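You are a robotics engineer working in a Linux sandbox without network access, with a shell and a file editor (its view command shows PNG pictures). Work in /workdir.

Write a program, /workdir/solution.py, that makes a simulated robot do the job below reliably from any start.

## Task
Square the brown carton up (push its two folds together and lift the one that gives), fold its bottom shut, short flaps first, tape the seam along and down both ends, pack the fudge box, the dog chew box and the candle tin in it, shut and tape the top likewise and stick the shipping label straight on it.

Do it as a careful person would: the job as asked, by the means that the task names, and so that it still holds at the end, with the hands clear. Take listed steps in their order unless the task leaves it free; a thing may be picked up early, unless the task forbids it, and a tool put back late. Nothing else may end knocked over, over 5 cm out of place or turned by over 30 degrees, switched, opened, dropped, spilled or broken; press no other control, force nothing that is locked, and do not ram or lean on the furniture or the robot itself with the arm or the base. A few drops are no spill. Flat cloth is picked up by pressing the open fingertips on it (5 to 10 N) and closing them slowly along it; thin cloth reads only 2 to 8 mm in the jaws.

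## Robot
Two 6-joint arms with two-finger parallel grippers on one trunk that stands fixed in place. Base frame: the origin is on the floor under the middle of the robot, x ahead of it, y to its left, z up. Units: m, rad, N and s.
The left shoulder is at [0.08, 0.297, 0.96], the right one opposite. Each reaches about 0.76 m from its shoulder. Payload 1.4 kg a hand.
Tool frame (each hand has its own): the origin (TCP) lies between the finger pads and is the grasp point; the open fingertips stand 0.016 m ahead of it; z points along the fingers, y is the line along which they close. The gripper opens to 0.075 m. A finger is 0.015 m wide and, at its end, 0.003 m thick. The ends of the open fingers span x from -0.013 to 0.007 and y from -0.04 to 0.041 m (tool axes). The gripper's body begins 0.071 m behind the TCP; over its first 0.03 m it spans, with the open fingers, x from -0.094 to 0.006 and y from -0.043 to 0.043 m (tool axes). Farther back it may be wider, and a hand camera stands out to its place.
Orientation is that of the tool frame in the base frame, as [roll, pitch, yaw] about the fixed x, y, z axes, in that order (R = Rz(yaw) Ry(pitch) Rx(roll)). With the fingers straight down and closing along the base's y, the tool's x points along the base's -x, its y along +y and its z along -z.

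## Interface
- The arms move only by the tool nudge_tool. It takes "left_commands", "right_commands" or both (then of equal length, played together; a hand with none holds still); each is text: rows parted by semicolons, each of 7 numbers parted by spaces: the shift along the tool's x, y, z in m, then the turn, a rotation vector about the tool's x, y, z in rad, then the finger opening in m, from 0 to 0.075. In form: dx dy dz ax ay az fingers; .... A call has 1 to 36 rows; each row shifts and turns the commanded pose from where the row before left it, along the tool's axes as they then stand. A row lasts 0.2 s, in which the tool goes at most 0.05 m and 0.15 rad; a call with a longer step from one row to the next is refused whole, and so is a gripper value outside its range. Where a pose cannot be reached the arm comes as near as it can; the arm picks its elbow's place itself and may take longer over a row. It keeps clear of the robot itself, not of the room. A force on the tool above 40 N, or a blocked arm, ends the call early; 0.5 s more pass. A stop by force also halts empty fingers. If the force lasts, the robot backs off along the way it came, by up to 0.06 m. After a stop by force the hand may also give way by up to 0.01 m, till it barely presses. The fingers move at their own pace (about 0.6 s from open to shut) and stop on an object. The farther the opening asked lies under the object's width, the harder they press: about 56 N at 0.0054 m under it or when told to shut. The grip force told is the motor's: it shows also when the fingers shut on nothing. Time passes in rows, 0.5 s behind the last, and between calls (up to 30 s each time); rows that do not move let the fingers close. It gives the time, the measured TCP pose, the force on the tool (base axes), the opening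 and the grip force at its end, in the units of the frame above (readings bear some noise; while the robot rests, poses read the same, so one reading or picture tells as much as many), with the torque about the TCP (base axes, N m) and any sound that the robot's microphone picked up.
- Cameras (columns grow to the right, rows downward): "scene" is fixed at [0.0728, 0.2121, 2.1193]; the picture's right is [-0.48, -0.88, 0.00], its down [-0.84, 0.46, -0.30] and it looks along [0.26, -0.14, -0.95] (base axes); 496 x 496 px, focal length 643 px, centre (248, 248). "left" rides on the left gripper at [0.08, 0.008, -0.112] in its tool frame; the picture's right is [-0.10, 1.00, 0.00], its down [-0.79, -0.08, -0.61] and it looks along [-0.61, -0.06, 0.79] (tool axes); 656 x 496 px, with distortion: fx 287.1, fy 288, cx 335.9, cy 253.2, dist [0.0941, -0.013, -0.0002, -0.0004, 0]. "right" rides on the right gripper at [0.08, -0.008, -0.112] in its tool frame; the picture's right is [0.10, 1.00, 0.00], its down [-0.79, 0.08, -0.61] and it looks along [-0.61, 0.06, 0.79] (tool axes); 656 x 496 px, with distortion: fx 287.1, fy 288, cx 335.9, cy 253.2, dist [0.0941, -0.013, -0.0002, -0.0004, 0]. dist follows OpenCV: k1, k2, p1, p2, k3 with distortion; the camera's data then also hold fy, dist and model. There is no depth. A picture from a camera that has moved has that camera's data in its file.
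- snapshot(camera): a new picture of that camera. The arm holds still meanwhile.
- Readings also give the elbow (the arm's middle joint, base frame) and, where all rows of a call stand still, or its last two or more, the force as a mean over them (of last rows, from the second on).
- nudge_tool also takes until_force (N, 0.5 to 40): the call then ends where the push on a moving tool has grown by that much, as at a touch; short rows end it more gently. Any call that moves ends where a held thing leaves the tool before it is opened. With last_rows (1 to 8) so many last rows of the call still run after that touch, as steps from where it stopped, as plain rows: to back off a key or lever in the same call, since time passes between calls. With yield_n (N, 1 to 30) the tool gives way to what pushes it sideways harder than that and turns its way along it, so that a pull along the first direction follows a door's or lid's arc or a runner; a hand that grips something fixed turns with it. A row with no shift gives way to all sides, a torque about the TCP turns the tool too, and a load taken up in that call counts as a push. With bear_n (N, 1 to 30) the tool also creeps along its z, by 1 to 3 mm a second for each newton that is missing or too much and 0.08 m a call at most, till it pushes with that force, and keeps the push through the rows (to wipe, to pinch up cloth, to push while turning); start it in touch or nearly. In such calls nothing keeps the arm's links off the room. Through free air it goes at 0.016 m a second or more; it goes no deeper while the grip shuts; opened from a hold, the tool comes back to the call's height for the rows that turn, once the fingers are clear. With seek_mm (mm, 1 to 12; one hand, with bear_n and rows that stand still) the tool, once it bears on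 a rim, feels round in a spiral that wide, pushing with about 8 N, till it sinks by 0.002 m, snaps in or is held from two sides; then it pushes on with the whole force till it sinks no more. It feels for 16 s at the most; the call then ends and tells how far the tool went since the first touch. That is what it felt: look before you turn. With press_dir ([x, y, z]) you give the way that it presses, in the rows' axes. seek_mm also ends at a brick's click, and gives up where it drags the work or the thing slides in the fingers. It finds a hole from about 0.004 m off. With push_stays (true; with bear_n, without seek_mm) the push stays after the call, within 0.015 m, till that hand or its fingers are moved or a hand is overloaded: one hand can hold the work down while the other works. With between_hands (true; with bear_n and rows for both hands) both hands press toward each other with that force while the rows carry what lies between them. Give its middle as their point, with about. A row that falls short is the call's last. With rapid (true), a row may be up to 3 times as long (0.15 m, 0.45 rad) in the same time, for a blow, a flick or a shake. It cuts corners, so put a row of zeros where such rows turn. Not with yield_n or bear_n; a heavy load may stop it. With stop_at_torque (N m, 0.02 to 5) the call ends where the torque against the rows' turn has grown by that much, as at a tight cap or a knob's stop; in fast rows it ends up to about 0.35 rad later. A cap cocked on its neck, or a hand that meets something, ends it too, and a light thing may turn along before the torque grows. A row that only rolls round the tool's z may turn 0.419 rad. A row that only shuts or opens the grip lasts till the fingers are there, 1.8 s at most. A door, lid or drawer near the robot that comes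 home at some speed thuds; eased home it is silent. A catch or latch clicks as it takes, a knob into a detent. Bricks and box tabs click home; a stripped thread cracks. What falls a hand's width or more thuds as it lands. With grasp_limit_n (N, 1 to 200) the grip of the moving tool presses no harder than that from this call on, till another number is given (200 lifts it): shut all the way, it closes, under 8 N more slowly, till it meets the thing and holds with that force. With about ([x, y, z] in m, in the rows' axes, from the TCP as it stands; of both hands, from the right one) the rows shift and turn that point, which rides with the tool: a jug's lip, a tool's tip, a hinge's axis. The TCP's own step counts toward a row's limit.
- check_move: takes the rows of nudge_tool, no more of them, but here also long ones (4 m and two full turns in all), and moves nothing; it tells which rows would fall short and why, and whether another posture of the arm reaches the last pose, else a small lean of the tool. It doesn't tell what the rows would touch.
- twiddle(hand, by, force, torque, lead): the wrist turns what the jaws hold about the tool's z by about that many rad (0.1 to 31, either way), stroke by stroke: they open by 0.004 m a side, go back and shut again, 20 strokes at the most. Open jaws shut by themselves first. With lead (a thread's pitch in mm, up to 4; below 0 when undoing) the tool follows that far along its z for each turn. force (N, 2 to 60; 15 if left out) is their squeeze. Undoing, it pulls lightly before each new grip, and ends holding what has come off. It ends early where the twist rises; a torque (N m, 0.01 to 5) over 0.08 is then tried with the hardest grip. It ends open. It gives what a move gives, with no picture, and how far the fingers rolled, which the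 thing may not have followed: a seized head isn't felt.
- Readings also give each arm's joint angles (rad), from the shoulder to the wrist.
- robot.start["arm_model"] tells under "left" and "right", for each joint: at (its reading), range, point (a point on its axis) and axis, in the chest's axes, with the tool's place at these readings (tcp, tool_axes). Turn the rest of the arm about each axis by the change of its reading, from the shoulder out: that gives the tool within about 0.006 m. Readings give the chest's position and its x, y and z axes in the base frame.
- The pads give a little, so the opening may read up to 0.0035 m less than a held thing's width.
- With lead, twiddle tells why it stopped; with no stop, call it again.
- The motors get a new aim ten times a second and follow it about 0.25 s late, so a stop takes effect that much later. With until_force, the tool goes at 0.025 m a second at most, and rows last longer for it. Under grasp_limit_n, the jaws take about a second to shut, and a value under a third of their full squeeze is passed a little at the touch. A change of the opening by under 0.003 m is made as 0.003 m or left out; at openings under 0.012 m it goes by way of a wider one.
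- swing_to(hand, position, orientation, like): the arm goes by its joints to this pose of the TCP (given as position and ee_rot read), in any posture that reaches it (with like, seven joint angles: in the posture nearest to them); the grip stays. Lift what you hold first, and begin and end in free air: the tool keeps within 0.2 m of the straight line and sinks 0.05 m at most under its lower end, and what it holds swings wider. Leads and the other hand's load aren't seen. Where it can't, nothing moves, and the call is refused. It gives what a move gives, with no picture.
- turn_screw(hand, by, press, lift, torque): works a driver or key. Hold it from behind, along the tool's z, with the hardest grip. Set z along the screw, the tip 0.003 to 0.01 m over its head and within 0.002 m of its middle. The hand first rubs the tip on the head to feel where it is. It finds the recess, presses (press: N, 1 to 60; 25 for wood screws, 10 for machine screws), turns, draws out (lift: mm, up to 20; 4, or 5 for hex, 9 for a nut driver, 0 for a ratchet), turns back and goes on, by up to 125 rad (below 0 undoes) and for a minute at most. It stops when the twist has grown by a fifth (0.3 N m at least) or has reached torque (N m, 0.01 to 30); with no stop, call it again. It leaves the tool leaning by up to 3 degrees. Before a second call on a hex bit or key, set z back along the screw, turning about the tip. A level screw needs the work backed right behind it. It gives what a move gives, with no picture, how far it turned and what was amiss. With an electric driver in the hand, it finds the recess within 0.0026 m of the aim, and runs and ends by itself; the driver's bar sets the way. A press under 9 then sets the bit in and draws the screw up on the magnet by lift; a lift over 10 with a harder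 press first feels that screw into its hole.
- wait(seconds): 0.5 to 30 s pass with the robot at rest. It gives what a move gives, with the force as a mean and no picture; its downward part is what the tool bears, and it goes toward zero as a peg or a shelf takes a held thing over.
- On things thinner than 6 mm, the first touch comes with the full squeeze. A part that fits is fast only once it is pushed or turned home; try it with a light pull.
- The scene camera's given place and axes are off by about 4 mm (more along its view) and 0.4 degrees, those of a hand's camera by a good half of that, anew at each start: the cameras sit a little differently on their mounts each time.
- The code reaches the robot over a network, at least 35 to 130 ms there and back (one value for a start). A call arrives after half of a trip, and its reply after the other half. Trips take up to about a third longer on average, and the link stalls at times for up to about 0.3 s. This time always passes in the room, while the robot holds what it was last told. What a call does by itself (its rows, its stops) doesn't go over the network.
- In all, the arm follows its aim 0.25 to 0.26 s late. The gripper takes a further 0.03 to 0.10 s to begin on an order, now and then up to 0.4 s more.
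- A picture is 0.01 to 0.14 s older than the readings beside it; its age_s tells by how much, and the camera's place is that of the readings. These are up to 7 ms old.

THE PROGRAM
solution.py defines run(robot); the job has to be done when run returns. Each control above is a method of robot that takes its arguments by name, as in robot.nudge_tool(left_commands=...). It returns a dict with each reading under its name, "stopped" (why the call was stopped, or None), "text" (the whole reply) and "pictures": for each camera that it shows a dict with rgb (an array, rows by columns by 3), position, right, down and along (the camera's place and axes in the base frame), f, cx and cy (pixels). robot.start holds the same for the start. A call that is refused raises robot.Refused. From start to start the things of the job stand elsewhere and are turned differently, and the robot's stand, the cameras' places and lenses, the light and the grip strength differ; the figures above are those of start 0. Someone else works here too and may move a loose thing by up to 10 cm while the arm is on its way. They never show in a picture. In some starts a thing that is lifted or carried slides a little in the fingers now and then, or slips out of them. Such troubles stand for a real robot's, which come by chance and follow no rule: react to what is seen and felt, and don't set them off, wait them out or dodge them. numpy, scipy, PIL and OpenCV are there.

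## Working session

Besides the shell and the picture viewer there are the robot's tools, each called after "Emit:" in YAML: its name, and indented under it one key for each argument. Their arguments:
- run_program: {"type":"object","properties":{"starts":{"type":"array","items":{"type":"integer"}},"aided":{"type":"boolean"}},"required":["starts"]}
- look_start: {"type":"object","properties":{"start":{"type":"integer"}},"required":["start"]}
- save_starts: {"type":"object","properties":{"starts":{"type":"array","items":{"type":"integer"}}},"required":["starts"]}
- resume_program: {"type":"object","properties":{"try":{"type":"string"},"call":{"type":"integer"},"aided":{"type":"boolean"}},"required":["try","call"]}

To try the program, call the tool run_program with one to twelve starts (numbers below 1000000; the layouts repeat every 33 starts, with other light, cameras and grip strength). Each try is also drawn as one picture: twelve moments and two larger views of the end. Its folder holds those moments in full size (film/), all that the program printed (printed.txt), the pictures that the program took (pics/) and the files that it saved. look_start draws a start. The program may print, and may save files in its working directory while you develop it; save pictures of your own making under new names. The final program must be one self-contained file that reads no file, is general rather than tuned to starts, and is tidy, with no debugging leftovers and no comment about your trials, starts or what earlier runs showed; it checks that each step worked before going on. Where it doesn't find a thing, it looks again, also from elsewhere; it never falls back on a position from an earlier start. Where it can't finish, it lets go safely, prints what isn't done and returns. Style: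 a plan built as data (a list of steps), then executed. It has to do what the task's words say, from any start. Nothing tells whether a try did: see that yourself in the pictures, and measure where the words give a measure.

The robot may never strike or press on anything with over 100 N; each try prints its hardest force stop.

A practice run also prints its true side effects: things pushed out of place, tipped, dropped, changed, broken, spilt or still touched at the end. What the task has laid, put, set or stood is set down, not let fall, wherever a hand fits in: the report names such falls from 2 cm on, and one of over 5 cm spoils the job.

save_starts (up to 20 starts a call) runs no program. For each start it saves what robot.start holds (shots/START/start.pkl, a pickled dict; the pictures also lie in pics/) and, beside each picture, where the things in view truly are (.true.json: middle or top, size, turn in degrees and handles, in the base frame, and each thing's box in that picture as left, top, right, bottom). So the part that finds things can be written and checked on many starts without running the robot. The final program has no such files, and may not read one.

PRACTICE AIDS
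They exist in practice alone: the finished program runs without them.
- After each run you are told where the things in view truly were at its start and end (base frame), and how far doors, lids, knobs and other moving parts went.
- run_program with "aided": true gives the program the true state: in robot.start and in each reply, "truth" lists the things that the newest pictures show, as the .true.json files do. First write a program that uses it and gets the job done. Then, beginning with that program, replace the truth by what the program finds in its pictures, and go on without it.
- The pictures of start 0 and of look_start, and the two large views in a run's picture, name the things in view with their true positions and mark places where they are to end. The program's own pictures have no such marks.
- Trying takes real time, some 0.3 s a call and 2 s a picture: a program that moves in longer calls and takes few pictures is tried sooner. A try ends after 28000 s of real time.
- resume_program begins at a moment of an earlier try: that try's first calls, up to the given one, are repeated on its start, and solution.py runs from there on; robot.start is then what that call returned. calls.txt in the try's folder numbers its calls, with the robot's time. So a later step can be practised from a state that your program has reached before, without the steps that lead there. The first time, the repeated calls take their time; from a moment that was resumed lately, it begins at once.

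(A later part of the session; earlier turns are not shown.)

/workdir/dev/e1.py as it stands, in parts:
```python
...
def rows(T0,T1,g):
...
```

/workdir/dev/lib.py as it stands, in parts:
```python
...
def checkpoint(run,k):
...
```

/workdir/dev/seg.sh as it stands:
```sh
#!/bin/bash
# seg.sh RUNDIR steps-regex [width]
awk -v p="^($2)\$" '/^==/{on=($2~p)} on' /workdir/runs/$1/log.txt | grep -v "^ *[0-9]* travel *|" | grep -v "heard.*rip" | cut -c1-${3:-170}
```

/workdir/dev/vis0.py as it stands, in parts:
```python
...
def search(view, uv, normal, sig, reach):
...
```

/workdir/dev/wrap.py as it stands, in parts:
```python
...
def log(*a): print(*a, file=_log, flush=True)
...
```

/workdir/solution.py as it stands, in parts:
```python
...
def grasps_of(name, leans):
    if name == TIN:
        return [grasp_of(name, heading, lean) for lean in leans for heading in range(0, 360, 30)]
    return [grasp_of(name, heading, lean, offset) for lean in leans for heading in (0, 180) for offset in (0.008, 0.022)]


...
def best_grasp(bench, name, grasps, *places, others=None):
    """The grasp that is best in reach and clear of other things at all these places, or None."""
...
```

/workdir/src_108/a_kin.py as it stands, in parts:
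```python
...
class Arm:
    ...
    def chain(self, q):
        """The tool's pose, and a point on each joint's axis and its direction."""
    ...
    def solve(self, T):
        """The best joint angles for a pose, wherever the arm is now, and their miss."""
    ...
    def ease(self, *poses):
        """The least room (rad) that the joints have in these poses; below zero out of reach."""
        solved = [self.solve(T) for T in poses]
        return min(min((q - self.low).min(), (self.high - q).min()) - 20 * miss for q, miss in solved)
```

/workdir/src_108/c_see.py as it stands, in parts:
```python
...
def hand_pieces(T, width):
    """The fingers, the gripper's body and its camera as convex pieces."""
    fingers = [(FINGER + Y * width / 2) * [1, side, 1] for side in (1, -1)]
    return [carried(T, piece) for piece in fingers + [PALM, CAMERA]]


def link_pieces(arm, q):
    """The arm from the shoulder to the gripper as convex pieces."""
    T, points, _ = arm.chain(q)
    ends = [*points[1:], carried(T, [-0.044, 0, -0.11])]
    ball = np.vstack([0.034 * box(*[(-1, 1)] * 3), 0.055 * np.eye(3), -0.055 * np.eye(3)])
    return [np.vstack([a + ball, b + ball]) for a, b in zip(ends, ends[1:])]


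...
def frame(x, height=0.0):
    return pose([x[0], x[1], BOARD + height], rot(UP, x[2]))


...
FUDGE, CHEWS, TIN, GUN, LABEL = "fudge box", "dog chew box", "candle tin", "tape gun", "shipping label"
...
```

```bash
cd /workdir && cat src/a_kin.py
```

```text
"""Sets up a flat carton, packs three goods in it, tapes it shut and labels it.

The cameras and arms are first calibrated on the flat carton. After that every step looks at
its work, does it and checks the result. Lengths are in metres, angles in degrees (joints: rad).
"""
import copy
import itertools
from collections import namedtuple

import cv2
import numpy as np
from scipy.optimize import least_squares, nnls
from scipy.spatial.transform import Rotation

HANDS = ("left", "right")
SIDE = {"left": 1, "right": -1}
X, Y, UP = np.eye(3)
BOARD = 0.748


class Trouble(Exception):
    """A step did not go as it should."""


# ---------------------------------------------------------------- geometry

def cos(angle):
    return np.cos(np.radians(angle))


def sin(angle):
    return np.sin(np.radians(angle))


def wrap(angle, period=360):
    return (angle + period / 2) % period - period / 2


def unit(v):
    return np.asarray(v, float) / np.linalg.norm(v)


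def level(heading):
    return np.array([cos(heading), sin(heading), 0.0])


def heading_of(v):
    return np.degrees(np.arctan2(v[1], v[0]))


def dipped(direction, pitch):
    return direction * cos(pitch) - UP * sin(pitch)


def rot(axis, angle):
    x, y, z = unit(axis)
    K = np.array([[0, -z, y], [z, 0, -x], [-y, x, 0]])
    return np.eye(3) + sin(angle) * K + (1 - cos(angle)) * K @ K


def rotvec(R):
    return cv2.Rodrigues(np.ascontiguousarray(R))[0].ravel() if np.trace(R) < 2.999 else \
        np.array([R[2, 1] - R[1, 2], R[0, 2] - R[2, 0], R[1, 0] - R[0, 1]]) / 2


def pose(p, R=np.eye(3)):
    T = np.eye(4)
    T[:3, :3], T[:3, 3] = R, p
    return T


def twist(d):
    return pose(d[:3], cv2.Rodrigues(np.array(d[3:], float))[0])


def untwist(T):
    return np.r_[T[:3, 3], rotvec(T[:3, :3])]


def inverse(T):
    return pose(-T[:3, 3] @ T[:3, :3], T[:3, :3].T)


def carried(T, points):
    return np.asarray(points) @ T[:3, :3].T + T[:3, 3]


def shifted(T, d):
    return pose(T[:3, 3] + d, T[:3, :3])


def between(A, B, share):
    d = untwist(inverse(A) @ B)
    return A @ twist(d * share)


def gap(A, B):
    d = untwist(inverse(A) @ B)
    return np.linalg.norm(d[:3]), np.degrees(np.linalg.norm(d[3:]))


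def axes(z, x=None, y=None):
    """A tool orientation from the fingers' direction and a hint for its x or its y axis."""
    z = unit(z)
    x = unit(np.cross(np.cross(z, x) if y is None else y, z))
    return np.column_stack([x, np.cross(z, x), z])


def tip(point, z, x=None, y=None):
    """The tool pose that has the fingertips at this point and the fingers along z."""
    return pose(point - 0.016 * unit(z), axes(z, x, y))


def aim(eye, target, side=-UP):
    """The tool pose whose camera at eye sees the target above the fingers."""
    R = axes(target - eye, x=side) @ rot(Y, 14)
    return pose(eye - R @ [0.08, 0, -0.112], R)


def box(xs, ys, zs):
    return np.array(list(itertools.product(xs, ys, zs)), float)


def drum(x, y, radius, zs):
    return np.array([[x + radius * cos(a), y + radius * sin(a), z] for a in range(0, 360, 18) for z in zs])


def apart(A, B, enough=0.05):
    """The distance between two convex pieces, or `enough` if it is more."""
    if np.maximum(A.min(0) - B.max(0), B.min(0) - A.max(0)).max() > enough:
        return enough
    sums = np.repeat(np.eye(2), [len(A), len(B)], axis=1)
    return min(nnls(np.vstack([np.vstack([A - A[0], A[0] - B]).T, 30 * sums]), [0, 0, 0, 30, 30], maxiter=999)[1], enough)


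def room(pieces, others):
    return min((apart(A, B) for A in pieces for B in others), default=0.05)


# ---------------------------------------------------------------- arms

JOINTS = [0, 1, 3, 4, 5, 6]
STIFFNESS = np.array([80, 80, 80, 20, 10, 10.0])
MARGINS = np.array([[0.035, 0.035, 0.33, 0.035, 0.035, 0.035], [-0.035] * 6])
SEEDS = [np.array([0, 0.7, 1.6, 0.4, 1.57, roll]) for roll in (0, -1.4, 1.4)]


class Arm:
    """The kinematics of one arm."""

    def __init__(self, start, hand):
        model, chest = start["arm_model"][hand], np.array(start["chest position"])
        self.zero = np.array(model["at"])[JOINTS]
        self.low, self.high = np.array(model["range"])[JOINTS].T + MARGINS
        self.points = np.array(model["point"])[JOINTS] + chest
        self.axes = np.array([unit(model["axis"][j]) for j in JOINTS])
        self.tool = pose(model["tcp"] + chest, Rotation.from_matrix(np.transpose(model["tool_axes"])).as_matrix())

    def corrected(self, offsets, base):
        """The same arm with its joints' readings off by offsets and its base displaced."""
        arm = copy.copy(self)
        B = pose(self.points[0]) @ twist(base) @ pose(-self.points[0])
        arm.zero, arm.tool = self.zero - offsets, B @ self.tool
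        arm.points, arm.axes = carried(B, self.points), self.axes @ B[:3, :3].T
        return arm

    def chain(self, q):
        """The tool's pose, and a point on each joint's axis and its direction."""
        R, t, points, directions = np.eye(3), np.zeros(3), [], []
        for p, axis, angle in zip(self.points, self.axes, q - self.zero):
            points.append(R @ p + t)
            directions.append(R @ axis)
            R = R @ cv2.Rodrigues(axis * angle)[0]
            t = points[-1] - R @ p
        return pose(t, R) @ self.tool, np.array(points), np.array(directions)

    def fk(self, q):
        return self.chain(q)[0]

    def jacobian(self, q):
        T, points, directions = self.chain(q)
        return T, np.vstack([np.cross(directions, T[:3, 3] - points).T, directions.T])

    def ik(self, T, q, slack=0.0, lever=0.25):
        """Joint angles for a pose and their miss; lever weighs a radian against a metre."""
        low, high = self.low - slack, self.high + slack
        q, weight = np.clip(q, low, high), np.repeat([1, lever], 3)
        for _ in range(50):
            F, J = self.jacobian(q)
            error = np.r_[T[:3, 3] - F[:3, 3], rotvec(T[:3, :3] @ F[:3, :3].T)] * weight
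            if np.linalg.norm(error) < 5e-5:
                break
            J = J * weight[:, None]
            dq = J.T @ error
            for _ in range(2):
                J[:, ((q <= low) & (dq < 0)) | ((q >= high) & (dq > 0))] = 0
                dq = np.linalg.solve(J.T @ J + 2e-5 * np.eye(6), J.T @ error)
            if np.abs(dq).max() < 1e-4:
                break
            q = np.clip(q + dq * min(1, 0.4 / np.abs(dq).max()), low, high)
        return q, np.linalg.norm(error)

    def solve(self, T):
        """The best joint angles for a pose, wherever the arm is now, and their miss."""
        found = []
        for seed in SEEDS:
            found.append(self.ik(T, seed))
            if found[-1][1] < 3e-4:
                break
        return min(found, key=lambda f: f[1])

    def nearest(self, T, q):
        """Joint angles for the pose if it is in reach, else for its place with the tool leaning."""
        q, miss = self.ik(T, q)
        return q if miss < 3e-4 else self.ik(T, q, lever=0.02)[0]

    def ease(self, *poses):
        """The least room (rad) that the joints have in these poses; below zero out of reach."""
        solved = [self.solve(T) for T in poses]
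        return min(min((q - self.low).min(), (self.high - q).min()) - 20 * miss for q, miss in solved)
```

```bash
cd /workdir && dev/seg.sh 110_start139 "15|16" 140 | grep -v "let_go" | sed 's/ y-\?[0-9]* t[0-9]*\]/]/g' | head -60; echo; dev/seg.sh 110_start158 "16" 140 | grep -v "let_go" | sed 's/ y-\?[0-9]* t[0-9]*\]/]/g' | head -24
```

```text
== 15 fold the short top flaps
   283 fold_s |l e1,3,4 w45 z933 |r e0,-3,-1 w45 z928
   284 fold_s lt=52 rt=56 |l e0,9,8 w45 z902 |r e-1,-11,5 w45 z898
   285 fold_s ft=-2 lt=111 rt=114 |l e2,-4,17 w45 z842 |r e0,3,14 w45 z838
   286 fold_s lt=57 rt=59 |l e0,3,-5 w45 z948 |r e-2,1,-1 w45 z953
  #38 carton 407,-63,3,92,60,0,57,-1 s0.64 d0.4 err 0,-8,0,0,3,1,-1,1
   290 END t561 cpu1
== 16 fold the long top flaps
   292 fold_l |l e-2,4,0 w40 z903 |r e0,-1,4 w0 z901
   293 fold_l lt=88 rt=93 |l e5,-1,12 w15 z857 |r e2,1,10 w0 z851
   294 fold_l C[502,-59,800] Fu[456,-117,773] Do[388,-114,775] Ti[417,-4,775] ft=-1 lt=81 |l e4,-1,12 w3 z
   295 fold_l C[549,-69,807] Fu[502,-130,788] Do[434,-129,797] Ti[460,-18,787] bt=12 lt=84 |l e48,-9,34 w4
  TROUBLE the near flap jams
  #39 carton 412,-64,4,93,60,0,63,2 s0.61 d0.5 err -2,-12,0,1,3,1,4,3
   309 fold_l |l e-4,1,-2 w40 z900 |r e-1,-1,3 w0 z901
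   310 fold_l Fu[465,-112,773] lt=87 rt=93 |l e6,-5,14 w15 z858 |r e2,2,10 w0 z851
   311 fold_l C[509,-53,800] Fu[465,-113,773] Do[397,-113,775] Ti[423,-1,775] lt=80 |l e5,-5,14 w3 z858
   312 fold_l C[558,-69,811] Fu[513,-131,797] Do[445,-131,808] Ti[470,-20,792] bt=6 lt=81 |l e55,-13,42
  TROUBLE the near flap jams
  #40 carton 413,-63,6,93,60,0,63,-1 s0.59 d0.5 err -3,-10,-1,1,3,1,4,0
   326 fold_l |l e-1,1,1 w40 z904 |r e1,-1,4 w0 z902
   327 fold_l lt=88 rt=94 |l e7,-4,13 w15 z857 |r e4,2,10 w0 z850
   328 fold_l C[509,-50,800] Fu[469,-111,773] Do[400,-113,775] Ti[423,-1,775] lt=81 |l e5,-4,12 w3 z857
   329 fold_l C[551,-60,807] Fu[509,-123,788] Do[440,-126,797] Ti[462,-13,786] bt=16 ft=-2 lt=85 |l e44,-1
  TROUBLE the near flap jams
  #41 carton 413,-63,10,93,60,6,63,1 s0.56 d0.5 err -1,-10,-1,1,3,1,-24,3
   343 fold_l |l e-2,1,-1 w40 z902 |r e2,-1,3 w0 z901
   344 fold_l lt=89 rt=94 |l e6,-5,13 w15 z857 |r e5,0,10 w0 z850
   345 fold_l C[507,-44,800] Fu[472,-107,773] Do[403,-114,775] Ti[419,0,775] lt=83 |l e5,-6,13 w3 z857
   346 fold_l C[514,-47,800] Fu[477,-110,773] Do[409,-116,775] Ti[426,-2,775] bt=40 lt=89 |l e12,-4,14 w3 
   347 fold_l Fu[478,-110,773] Ti[426,-2,775] rt=93 |r e2,2,4 w45 z917
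   348 fold_l C[512,-48,800] Fu[476,-111,773] Do[407,-116,775] Ti[425,-3,775] ft=5 rt=92 |r e4,3,2 w3 z915
   349 fold_l C[512,-48,801] Fu[475,-111,774] Do[406,-116,775] Ti[424,-3,776] bt=24 ft=79 lt=90 rt=89 |l e
   350 fold_l C[512,-49,800] Fu[475,-112,773] Do[406,-117,775] Ti[425,-3,775] bt=21 ft=62 lt=89 rt=88 |l e
   351 fold_l C[512,-52,800] Fu[474,-114,773] Do[406,-118,775] Ti[426,-5,775] ft=51 |l e1,-2,-2 w40 z904 |
   352 fold_l C[508,-50,801] Fu[471,-112,773] Do[402,-117,775] Ti[418,-4,776] bt=17 ft=50 |l e2,-1,-2 w3 z
   353 fold_l C[508,-50,800] Fu[471,-113,773] Do[402,-118,775] Ti[419,-4,775] bt=79 rt=90 |l e0,-1,8 w3 z8
   354 fold_l C[509,-50,800] Do[403,-118,775] bt=45 ft=45 rt=89 |l e0,0,-1 w12 z888 |r e0,0,2 w13 z895
   355 fold_l Ti[420,-4,775] bt=39 ft=40 |l e-2,-1,-1 w20 z980 |r e-1,1,3 w20 z987
  #42 carton 415,-67,8,93,96,43,86,39 s0.61 d0.5 err -1,-10,0,1,8,4,-3,-1
   359 END t701 cpu3

== 16 fold the long top flaps
   292 fold_l |l e0,2,1 w40 z904 |r e3,1,2 w0 z899
   293 fold_l lt=87 rt=94 |l e7,-2,12 w15 z857 |r e3,4,8 w0 z849
   294 fold_l C[495,-59,800] Fu[445,-119,773] Do[379,-119,775] Ti[409,-4,775] bt=0 lt=79 |l e5,-2,12 w3 z857
   295 fold_l C[546,-76,809] Fu[494,-138,794] Do[429,-139,805] Ti[457,-24,791] bt=6 lt=81 |l e55,-13,39 w4 z88
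  TROUBLE the near flap jams
  #42 carton 404,-61,4,93,62,0,65,-3 s0.60 d0.4 err -3,-11,0,0,5,1,5,-2
   309 fold_l |l e-1,1,0 w40 z902 |r e1,0,3 w0 z901
   310 fold_l lt=87 rt=93 |l e6,-4,12 w15 z857 |r e3,4,9 w0 z850
   311 fold_l C[499,-55,800] Fu[452,-117,773] Do[385,-120,775] Ti[412,-4,775] lt=79 |l e5,-4,12 w3 z857
   312 fold_l C[550,-71,811] Fu[501,-136,798] Do[435,-139,810] Ti[459,-24,793] bt=5 lt=80 |l e55,-13,41 w4 
  TROUBLE the near flap jams
  #43 carton 406,-63,6,93,62,0,65,0 s0.59 d0.4 err -3,-10,0,0,5,1,5,1
   326 fold_l |l e-1,0,-1 w40 z902 |r e2,0,4 w0 z901
   327 fold_l lt=87 rt=93 |l e4,-6,13 w15 z857 |r e1,1,10 w0 z850
   328 fold_l Ti[410,-5,775] lt=81 |l e4,-6,12 w3 z856
   329 fold_l C[522,-54,802] Fu[480,-119,775] Do[414,-126,777] Ti[433,-9,776] bt=35 lt=88 |l e25,-8,14 w3 z856
   330 fold_l C[511,-57,800] Fu[468,-120,773] Do[401,-125,775] Ti[424,-8,775] bt=38 rt=91 |r e1,1,-3 w45 z910
   331 fold_l C[502,-60,800] Fu[458,-121,773] Do[391,-126,775] Ti[416,-9,775] bt=40 ft=4 lt=89 |r e3,1,-2 w3 z
   332 fold_l C[501,-59,801] Fu[457,-121,773] Do[390,-126,775] Ti[415,-9,776] bt=24 ft=79 lt=90 rt=89 |l e9,-6
   333 fold_l C[501,-61,800] Fu[457,-122,773] Do[389,-127,775] Ti[415,-10,775] bt=21 ft=61 lt=89 rt=88 |l e-1,
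   334 fold_l C[498,-63,800] Fu[454,-124,773] Do[387,-128,775] Ti[412,-12,775] ft=50 |l e-1,-2,-3 w40 z902 |r 
   335 fold_l C[496,-62,801] Fu[451,-123,773] Do[384,-128,775] Ti[407,-11,776] bt=18 ft=49 |l e0,-1,-2 w3 z904
   336 fold_l C[497,-62,800] Fu[452,-123,773] Do[384,-127,775] Ti[408,-11,775] bt=81 ft=50 rt=90 |l e0,-1,6 w3
```

```bash
cd /workdir && cat > dev/t69.py <<'E'
import re,glob,sys
for d in sorted(sum([glob.glob('/workdir/runs/%s_*'%n) for n in sys.argv[1:]],[])):
    st={}; step=None; rows=[]; out=[]
    for l in open(d+'/log.txt'):
        if l.startswith('=='): step=int(l.split()[1]); rows=[]
        for k,v in re.findall(r' (\w+)=(-?\d+)',l): st[k]=int(v)
        if 'carton' in l and '#' in l: 
            m=re.search(r'err (\S+)',l); err=m and m.group(1)
        if step in (6,16) and 'fold_l' in l:
            e='b' if step==6 else 't'
            m=re.search(r'\|l e(\S+) w(\d+) z(\d+)',l)
            if m and m.group(2) in('14','15','16') and not rows: rows=[(st.get('W'),st.get('l'+e),m.group(1),m.group(3),err)]
            elif rows and len(rows)<3: rows.append((st.get('W'),st.get('l'+e),m and m.group(1),m and m.group(3),st.get(('f' if e=='b' else 'b')+e)))
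            if len(rows)==3:
                a,b,c=rows; out.append('%s W%d>%d l%d>%d>%d near%d z%s e%s>%s'%(e,a[0],b[0],a[1],b[1],c[1],c[4],a[3],b[2],c[2])); rows.append(0)
    print(d[14:].replace('_start',':'),' | '.join(out))
E
python3 dev/t69.py 110 105
```

```text
105:101 b W89>90 l93>91>93 near32 z940 e4,-5,14>19,-8,23 | t W90>90 l90>88>91 near40 z858 e5,-4,13>8,-2,14
105:105 b W88>89 l89>90>91 near39 z940 e5,-3,14>11,-5,16 | t W90>90 l88>85>90 near42 z857 e5,-3,13>7,-1,13
105:106 
105:107 b W88>88 l88>88>90 near40 z941 e4,-3,15>7,-4,17 | t W90>90 l86>83>88 near41 z858 e4,-4,13>6,-3,13
105:111 b W90>90 l92>90>92 near35 z939 e4,-5,13>16,-7,21 | t W90>90 l90>88>91 near40 z857 e4,-6,12>9,-6,13
105:113 b W88>88 l87>87>90 near40 z942 e6,-6,15>9,-6,18 | t W90>90 l86>84>89 near42 z857 e6,-5,13>7,-5,13
105:114 b W91>91 l86>80>87 near37 z940 e5,-4,14>15,-6,21 | t W88>88 l89>82>88 near32 z857 e2,-4,12>26,-8,15
105:115 b W88>88 l88>88>90 near41 z940 e3,-4,14>5,-4,16 | t W90>90 l86>83>88 near42 z857 e3,-3,13>5,-3,13
105:116 b W88>89 l89>89>90 near39 z939 e4,-3,14>10,-6,18 | t W90>90 l88>85>89 near42 z856 e5,-4,12>5,-2,13
105:117 b W89>91 l89>86>90 near40 z940 e5,-6,14>9,-7,17 | t W90>90 l88>85>90 near42 z857 e6,-4,12>6,-3,13
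105:118 b W91>92 l90>84>88 near32 z940 e4,-3,15>22,-4,24 | t W90>90 l89>86>90 near41 z857 e3,-5,13>5,-4,14
105:99 
110:132 b W88>88 l87>87>90 near41 z941 e4,-5,15>7,-5,17 | t W90>90 l87>84>89 near42 z857 e5,-4,12>7,-3,12
110:139 b W88>89 l90>90>90 near39 z940 e5,-3,14>9,-6,19 | t W88>88 l88>81>84 near12 z857 e4,-1,12>48,-9,34
110:152 b W88>88 l87>87>89 near40 z942 e6,-2,16>9,-5,18 | t W90>90 l86>82>88 near41 z859 e5,-4,15>7,-5,15
110:153 b W88>88 l89>89>90 near39 z941 e4,-4,15>10,-6,18 | t W90>90 l88>84>90 near42 z857 e4,-2,13>6,-2,12
110:154 b W88>88 l90>90>91 near39 z940 e6,-4,15>12,-7,19 | t W88>88 l90>84>90 near36 z856 e5,-4,11>21,-7,14
110:155 b W89>90 l91>88>90 near40 z938 e4,-5,13>11,-6,16 | t W90>90 l87>84>89 near41 z857 e6,-3,12>7,-3,13
110:156 b W91>92 l91>85>90 near34 z941 e4,-4,15>21,-3,23
110:158 b W88>88 l90>90>90 near39 z939 e5,-1,12>12,-5,17 | t W88>88 l87>79>81 near6 z857 e5,-2,12>55,-13,39
110:159 b W88>89 l89>89>90 near39 z941 e5,-2,15>10,-4,18 | t W90>90 l90>87>91 near41 z856 e5,-4,11>8,-4,13
110:161 b W89>90 l87>84>88 near40 z942 e4,-3,16>7,-4,19 | t W90>90 l87>84>89 near42 z857 e5,-2,13>6,-2,14
110:163 b W89>90 l88>86>89 near38 z941 e5,-5,16>8,-5,18 | t W90>90 l86>83>88 near40 z858 e6,-4,14>8,-4,13
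110:164 b W88>89 l88>89>90 near39 z941 e5,-5,15>8,-6,20 | t W88>88 l89>83>90 near37 z856 e5,-5,11>18,-6,13
```

```bash
cd /workdir && for r in 110_start139 110_start158 110_start154 110_start132 110_start152 110_start161 110_start156 105_start114; do echo "$r $(awk '/^==/{s=$2} s>=4 && match($0,/ W=[0-9]+/){printf "%s:%s:%s ", s, $2, substr($0,RSTART+3,RLENGTH-3)}' runs/$r/log.txt | cut -c1-420)"; done
```

```text
110_start139 4:stand_:84 4:stand_:88 4:stand_:87 5:fold_s:88 6:fold_l:89 6:fold_l:91 6:fold_l:90 6:fold_l:89 6:fold_l:90 8:slide:88 
110_start158 4:stand_:82 4:stand_:84 5:fold_s:85 5:fold_s:88 6:fold_l:91 6:fold_l:90 6:fold_l:89 6:fold_l:90 8:slide:89 8:slide:88 
110_start154 4:stand_:78 4:stand_:83 5:fold_s:85 5:fold_s:88 6:fold_l:91 6:fold_l:90 6:fold_l:89 6:fold_l:90 6:fold_l:89 6:fold_l:90 8:slide:88 
110_start132 4:stand_:83 4:stand_:86 5:fold_s:88 6:fold_l:90 6:fold_l:89 6:fold_l:88 6:fold_l:89 6:fold_l:90 16:fold_l:89 
110_start152 4:stand_:81 4:stand_:84 5:fold_s:86 5:fold_s:88 6:fold_l:89 6:fold_l:90 6:fold_l:89 6:fold_l:90 16:fold_l:89 
110_start161 4:stand_:85 4:stand_:89 4:stand_:88 6:fold_l:89 6:fold_l:90 6:fold_l:92 6:fold_l:91 6:fold_l:90 6:fold_l:91 6:fold_l:90 8:slide:89 9:hold_s:90 16:fold_l:89 
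110_start156 4:stand_:92 4:stand_:90 4:stand_:92 5:fold_s:91 6:fold_l:92 6:fold_l:91 6:fold_l:90 8:slide:89 8:slide:88 
105_start114 4:stand_:93 4:stand_:88 4:stand_:92 4:stand_:91 6:fold_l:92 6:fold_l:91 6:fold_l:90 6:fold_l:91 6:fold_l:90 8:slide:88 
```

```bash
cd /workdir && dev/seg.sh 110_start155 9 150 | grep -v "pick\|set_do\|put_ba\|carry\|let_go\|travel" | sed 's/ |l.*|r/ |r/' | awk '/true\([-0-9]*,-?(1[0-9][0-9]|[0-9]?[0-9]),/ && !/true\([-0-9]*,1[0-9][0-9],/ {next} {print}' | cut -c1-120 | head -70; cat > dev/t70.py <<'E'
from lib import *
b=checkpoint('110_start156',11); x=b.places[FUDGE]; print(x)
G=grasps_of(FUDGE,[-20]); H=best_grasp(b,FUDGE,G,x)
for H2 in G:
    T=frame(x)@H2; P=hand_pieces(T,.07); q=b.rig.arm['left'].solve(T)[0]; L=link_pieces(b.rig.arm['left'],q)
    print(H2 is H, np.round(T[:3,3]*1000), 'palm minx',np.round(P[2][P[2][:,0].argmin()]*1000),'cam',np.round(P[3][P[3][:,0].argmin()]*1000), round(b.rig.ease('left',T),2), np.round(b.rig.arm['left'].chain(q)[1][2:]*1000).tolist())
E
cd dev; python3 t70.py
```

```text
== 9 tape the bottom
  #19 tap 492,-368,10 s0.91 d0.4 err 0,-4,0
  #20 tap 493,-370,10 s0.95 d0.8 err 0,-5,0
  #21 tap 503,-388,56 s0.94 d0.4 err 1,-4,-1
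   158 hold_s |l e-2,0,-8 w75 z1004
   159 hold_s bb=68 fb=66 lb=88 rb=88 |l e9,-10,25 w75 z962
   160 hold_s C[374,-183,884 y-35 t90] bb=90 fb=90 lb=90 rb=90 bt=0 ft=1 |l e25,-28,66 w54 z938
  #22 carton 429,-110,55,90,89,94,90,95 s0.72 d0.2 err 2,2,0,0,-1,4,0,4
  #23 tap 504,-388,56 s0.78 d0.2 err 1,-4,0
  #24 tap 504,-387,56 s0.90 d0.1 err 1,-3,0
   171 take_g G[494,-389,900 y56 t4] |r e-9,-6,-23 w22 z880
   172 take_g C[374,-184,884 y-35 t90] G[475,-402,1056 y49 t96] |r e-3,-4,-30 w22 z1120
  take_gun 5,1,4,1,-13,16 s0.97
   187 roll_s true(10,104,15 th46) mine(-2,107,12 th44) |r e4,-5,-1 w22 z1116
   188 roll_s true(12,144,-4 th52) mine(-5,145,-5 th50) |r e-2,-1,-23 w22 z1084
   189 roll_s true(13,139,-11 th54) mine(-4,140,-14 th52) |r e-3,-1,-20 w22 z1072
   190 roll_s C[374,-184,884 y-35 t90] true(14,136,-12 th54) mine(-3,132,-13 th52) |r e-18,19,-15 w22 z1071
   191 roll_s true(17,135,-20 th54) mine(-1,132,-21 th52) |r e-17,19,-10 w22 z1065
   192 roll_s true(16,135,-37 th54) mine(-1,132,-38 th52) |r e-17,19,-10 w22 z1047
   heard 193 snap
   193 roll_s C[375,-184,884 y-35 t90] true(18,139,-41 th37) mine(2,134,-40 th36) |r e-19,17,-21 w22 z1077
   194 roll_s true(1,170,51 th12) mine(-11,168,54 th10) |r e-3,-3,-40 w22 z1193
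  #25 tap 504,-391,56 s0.84 d0.3 err 0,-4,0
  #26 carton 430,-112,55,90,88,73,90,88 s0.73 d0.4 err 1,1,0,0,-2,-17,0,-3
  tape_cover [1.   1.   0.75]
  tape_cover [1.   1.   0.75]
  TROUBLE the tape does not run along the seam and down both ends
  #29 carton 430,-112,55,90,89,69,90,95 s0.68 d0.4 err 1,1,0,1,-1,-21,0,4
   219 hold_s |l e-1,3,-11 w75 z1001
   220 hold_s |l e2,-1,6 w75 z942
   221 hold_s C[377,-180,884 y-35 t90] |l e18,-20,66 w55 z938
  #30 carton 434,-109,54,91,90,90,92,91 s0.67 d0.3 err 4,0,-1,1,0,0,2,1
  #31 tap 504,-390,56 s0.80 d0.3 err 1,-3,0
  #32 tap 504,-390,56 s0.87 d0.1 err 1,-3,1
  TROUBLE a move was cut short: stopped in row 8 (right hand): the held thing left the tool; the commanded pose is now t
   232 take_g C[378,-181,884 y-35 t90] G[497,-410,777 y62 t0] |r e0,0,0 w0 z896
  #33 carton 433,-109,55,90,85,98,90,88 s0.70 d0.4 err 2,1,0,1,-5,8,0,-2
  #34 tap 501,-415,62 s0.95 d0.4 err 1,-6,0
  #35 carton 433,-109,55,90,86,100,91,91 s0.73 d0.4 err 2,1,0,1,-4,10,1,1
  tape_cover [1.   1.   0.75]
  tape_cover [1.   1.   0.75]
   251 hold_s |l e1,2,-10 w75 z1002
   252 hold_s |l e1,1,6 w75 z942
   253 hold_s C[380,-178,884 y-36 t90] |l e17,-19,66 w55 z938
  #38 carton 438,-107,54,90,90,90,91,90 s0.68 d0.2 err 2,1,0,0,0,-1,1,0
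  #39 tap 502,-412,62 s0.76 d0.3 err 2,-4,0
  #40 tap 502,-413,62 s0.83 d0.1 err 1,-4,0
   264 take_g C[381,-179,884 y-35 t90] G[492,-417,899 y63 t4] |r e-6,-5,-20 w22 z883
   265 take_g G[473,-404,1065 y99 t91] |r e-3,-3,-27 w22 z1123
  take_gun -1,1,-1,5,-18,9 s0.97
   279 roll_s C[381,-179,884 y-35 t90] true(0,103,15 th46) mine(0,108,15 th44) |r e3,-3,1 w22 z1113
   280 roll_s C[382,-179,884 y-35 t90] true(2,143,-3 th53) mine(-5,146,-3 th51) |r e-4,0,-23 w22 z1080
   281 roll_s true(4,140,-12 th54) mine(-1,142,-12 th52) |r e-4,1,-21 w22 z1068
   282 roll_s true(4,133,-11 th55) mine(-1,132,-10 th53) |r e-18,21,-15 w22 z1068
   283 roll_s true(4,135,-20 th53) mine(1,132,-18 th52) |r e-17,19,-10 w22 z1062
   284 roll_s true(4,133,-37 th54) mine(1,132,-36 th52) |r e-17,19,-10 w22 z1044
   heard 285 snap
   285 roll_s C[382,-180,884 y-35 t90] true(7,137,-42 th38) mine(2,133,-39 th37) |r e-19,18,-22 w22 z1072
   286 roll_s true(-7,171,52 th12) mine(-8,170,57 th11) |r e-5,-1,-37 w22 z1190
  #41 tap 500,-415,62 s0.69 d0.3 err 1,-3,0
  #42 carton 438,-108,54,90,88,87,91,89 s0.69 d0.3 err 3,1,0,1,-2,-3,1,-2
  tape_cover [1. 1. 1.]
  tape_cover [1. 1. 1.]
   300 END t586 cpu7
[0.3 0.3 9.6]
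False [312. 253. 778.] palm minx [241. 285. 877.] cam [343. 275. 872.] -2.55 [[145.0, 242.0, 1216.0], [274.0, 151.0, 1019.0], [294.0, 137.0, 939.0], [255.0, 162.0, 912.0]]
False [325. 256. 778.] palm minx [255. 287. 877.] cam [357. 277. 872.] -2.67 [[155.0, 238.0, 1212.0], [290.0, 148.0, 1019.0], [309.0, 135.0, 938.0], [270.0, 160.0, 912.0]]
True [296. 251. 778.] palm minx [249. 286. 871.] cam [161. 244. 865.] 0.4 [[118.0, 288.0, 1227.0], [258.0, 254.0, 1019.0], [317.0, 239.0, 962.0], [292.0, 250.0, 916.0]]
False [282. 248. 778.] palm minx [235. 284. 871.] cam [147. 242. 865.] 0.35 [[108.0, 289.0, 1228.0], [244.0, 252.0, 1020.0], [303.0, 236.0, 962.0], [279.0, 248.0, 916.0]]
```

```bash
cd /workdir; wc -l src/*.py
```

```text
  220 src/a_kin.py
  139 src/b_rig.py
  349 src/c_see.py
  208 src/d_bench.py
  314 src/e_carton.py
  308 src/f_goods.py
  208 src/g_tape.py
   79 src/h_plan.py
 1825 total
```

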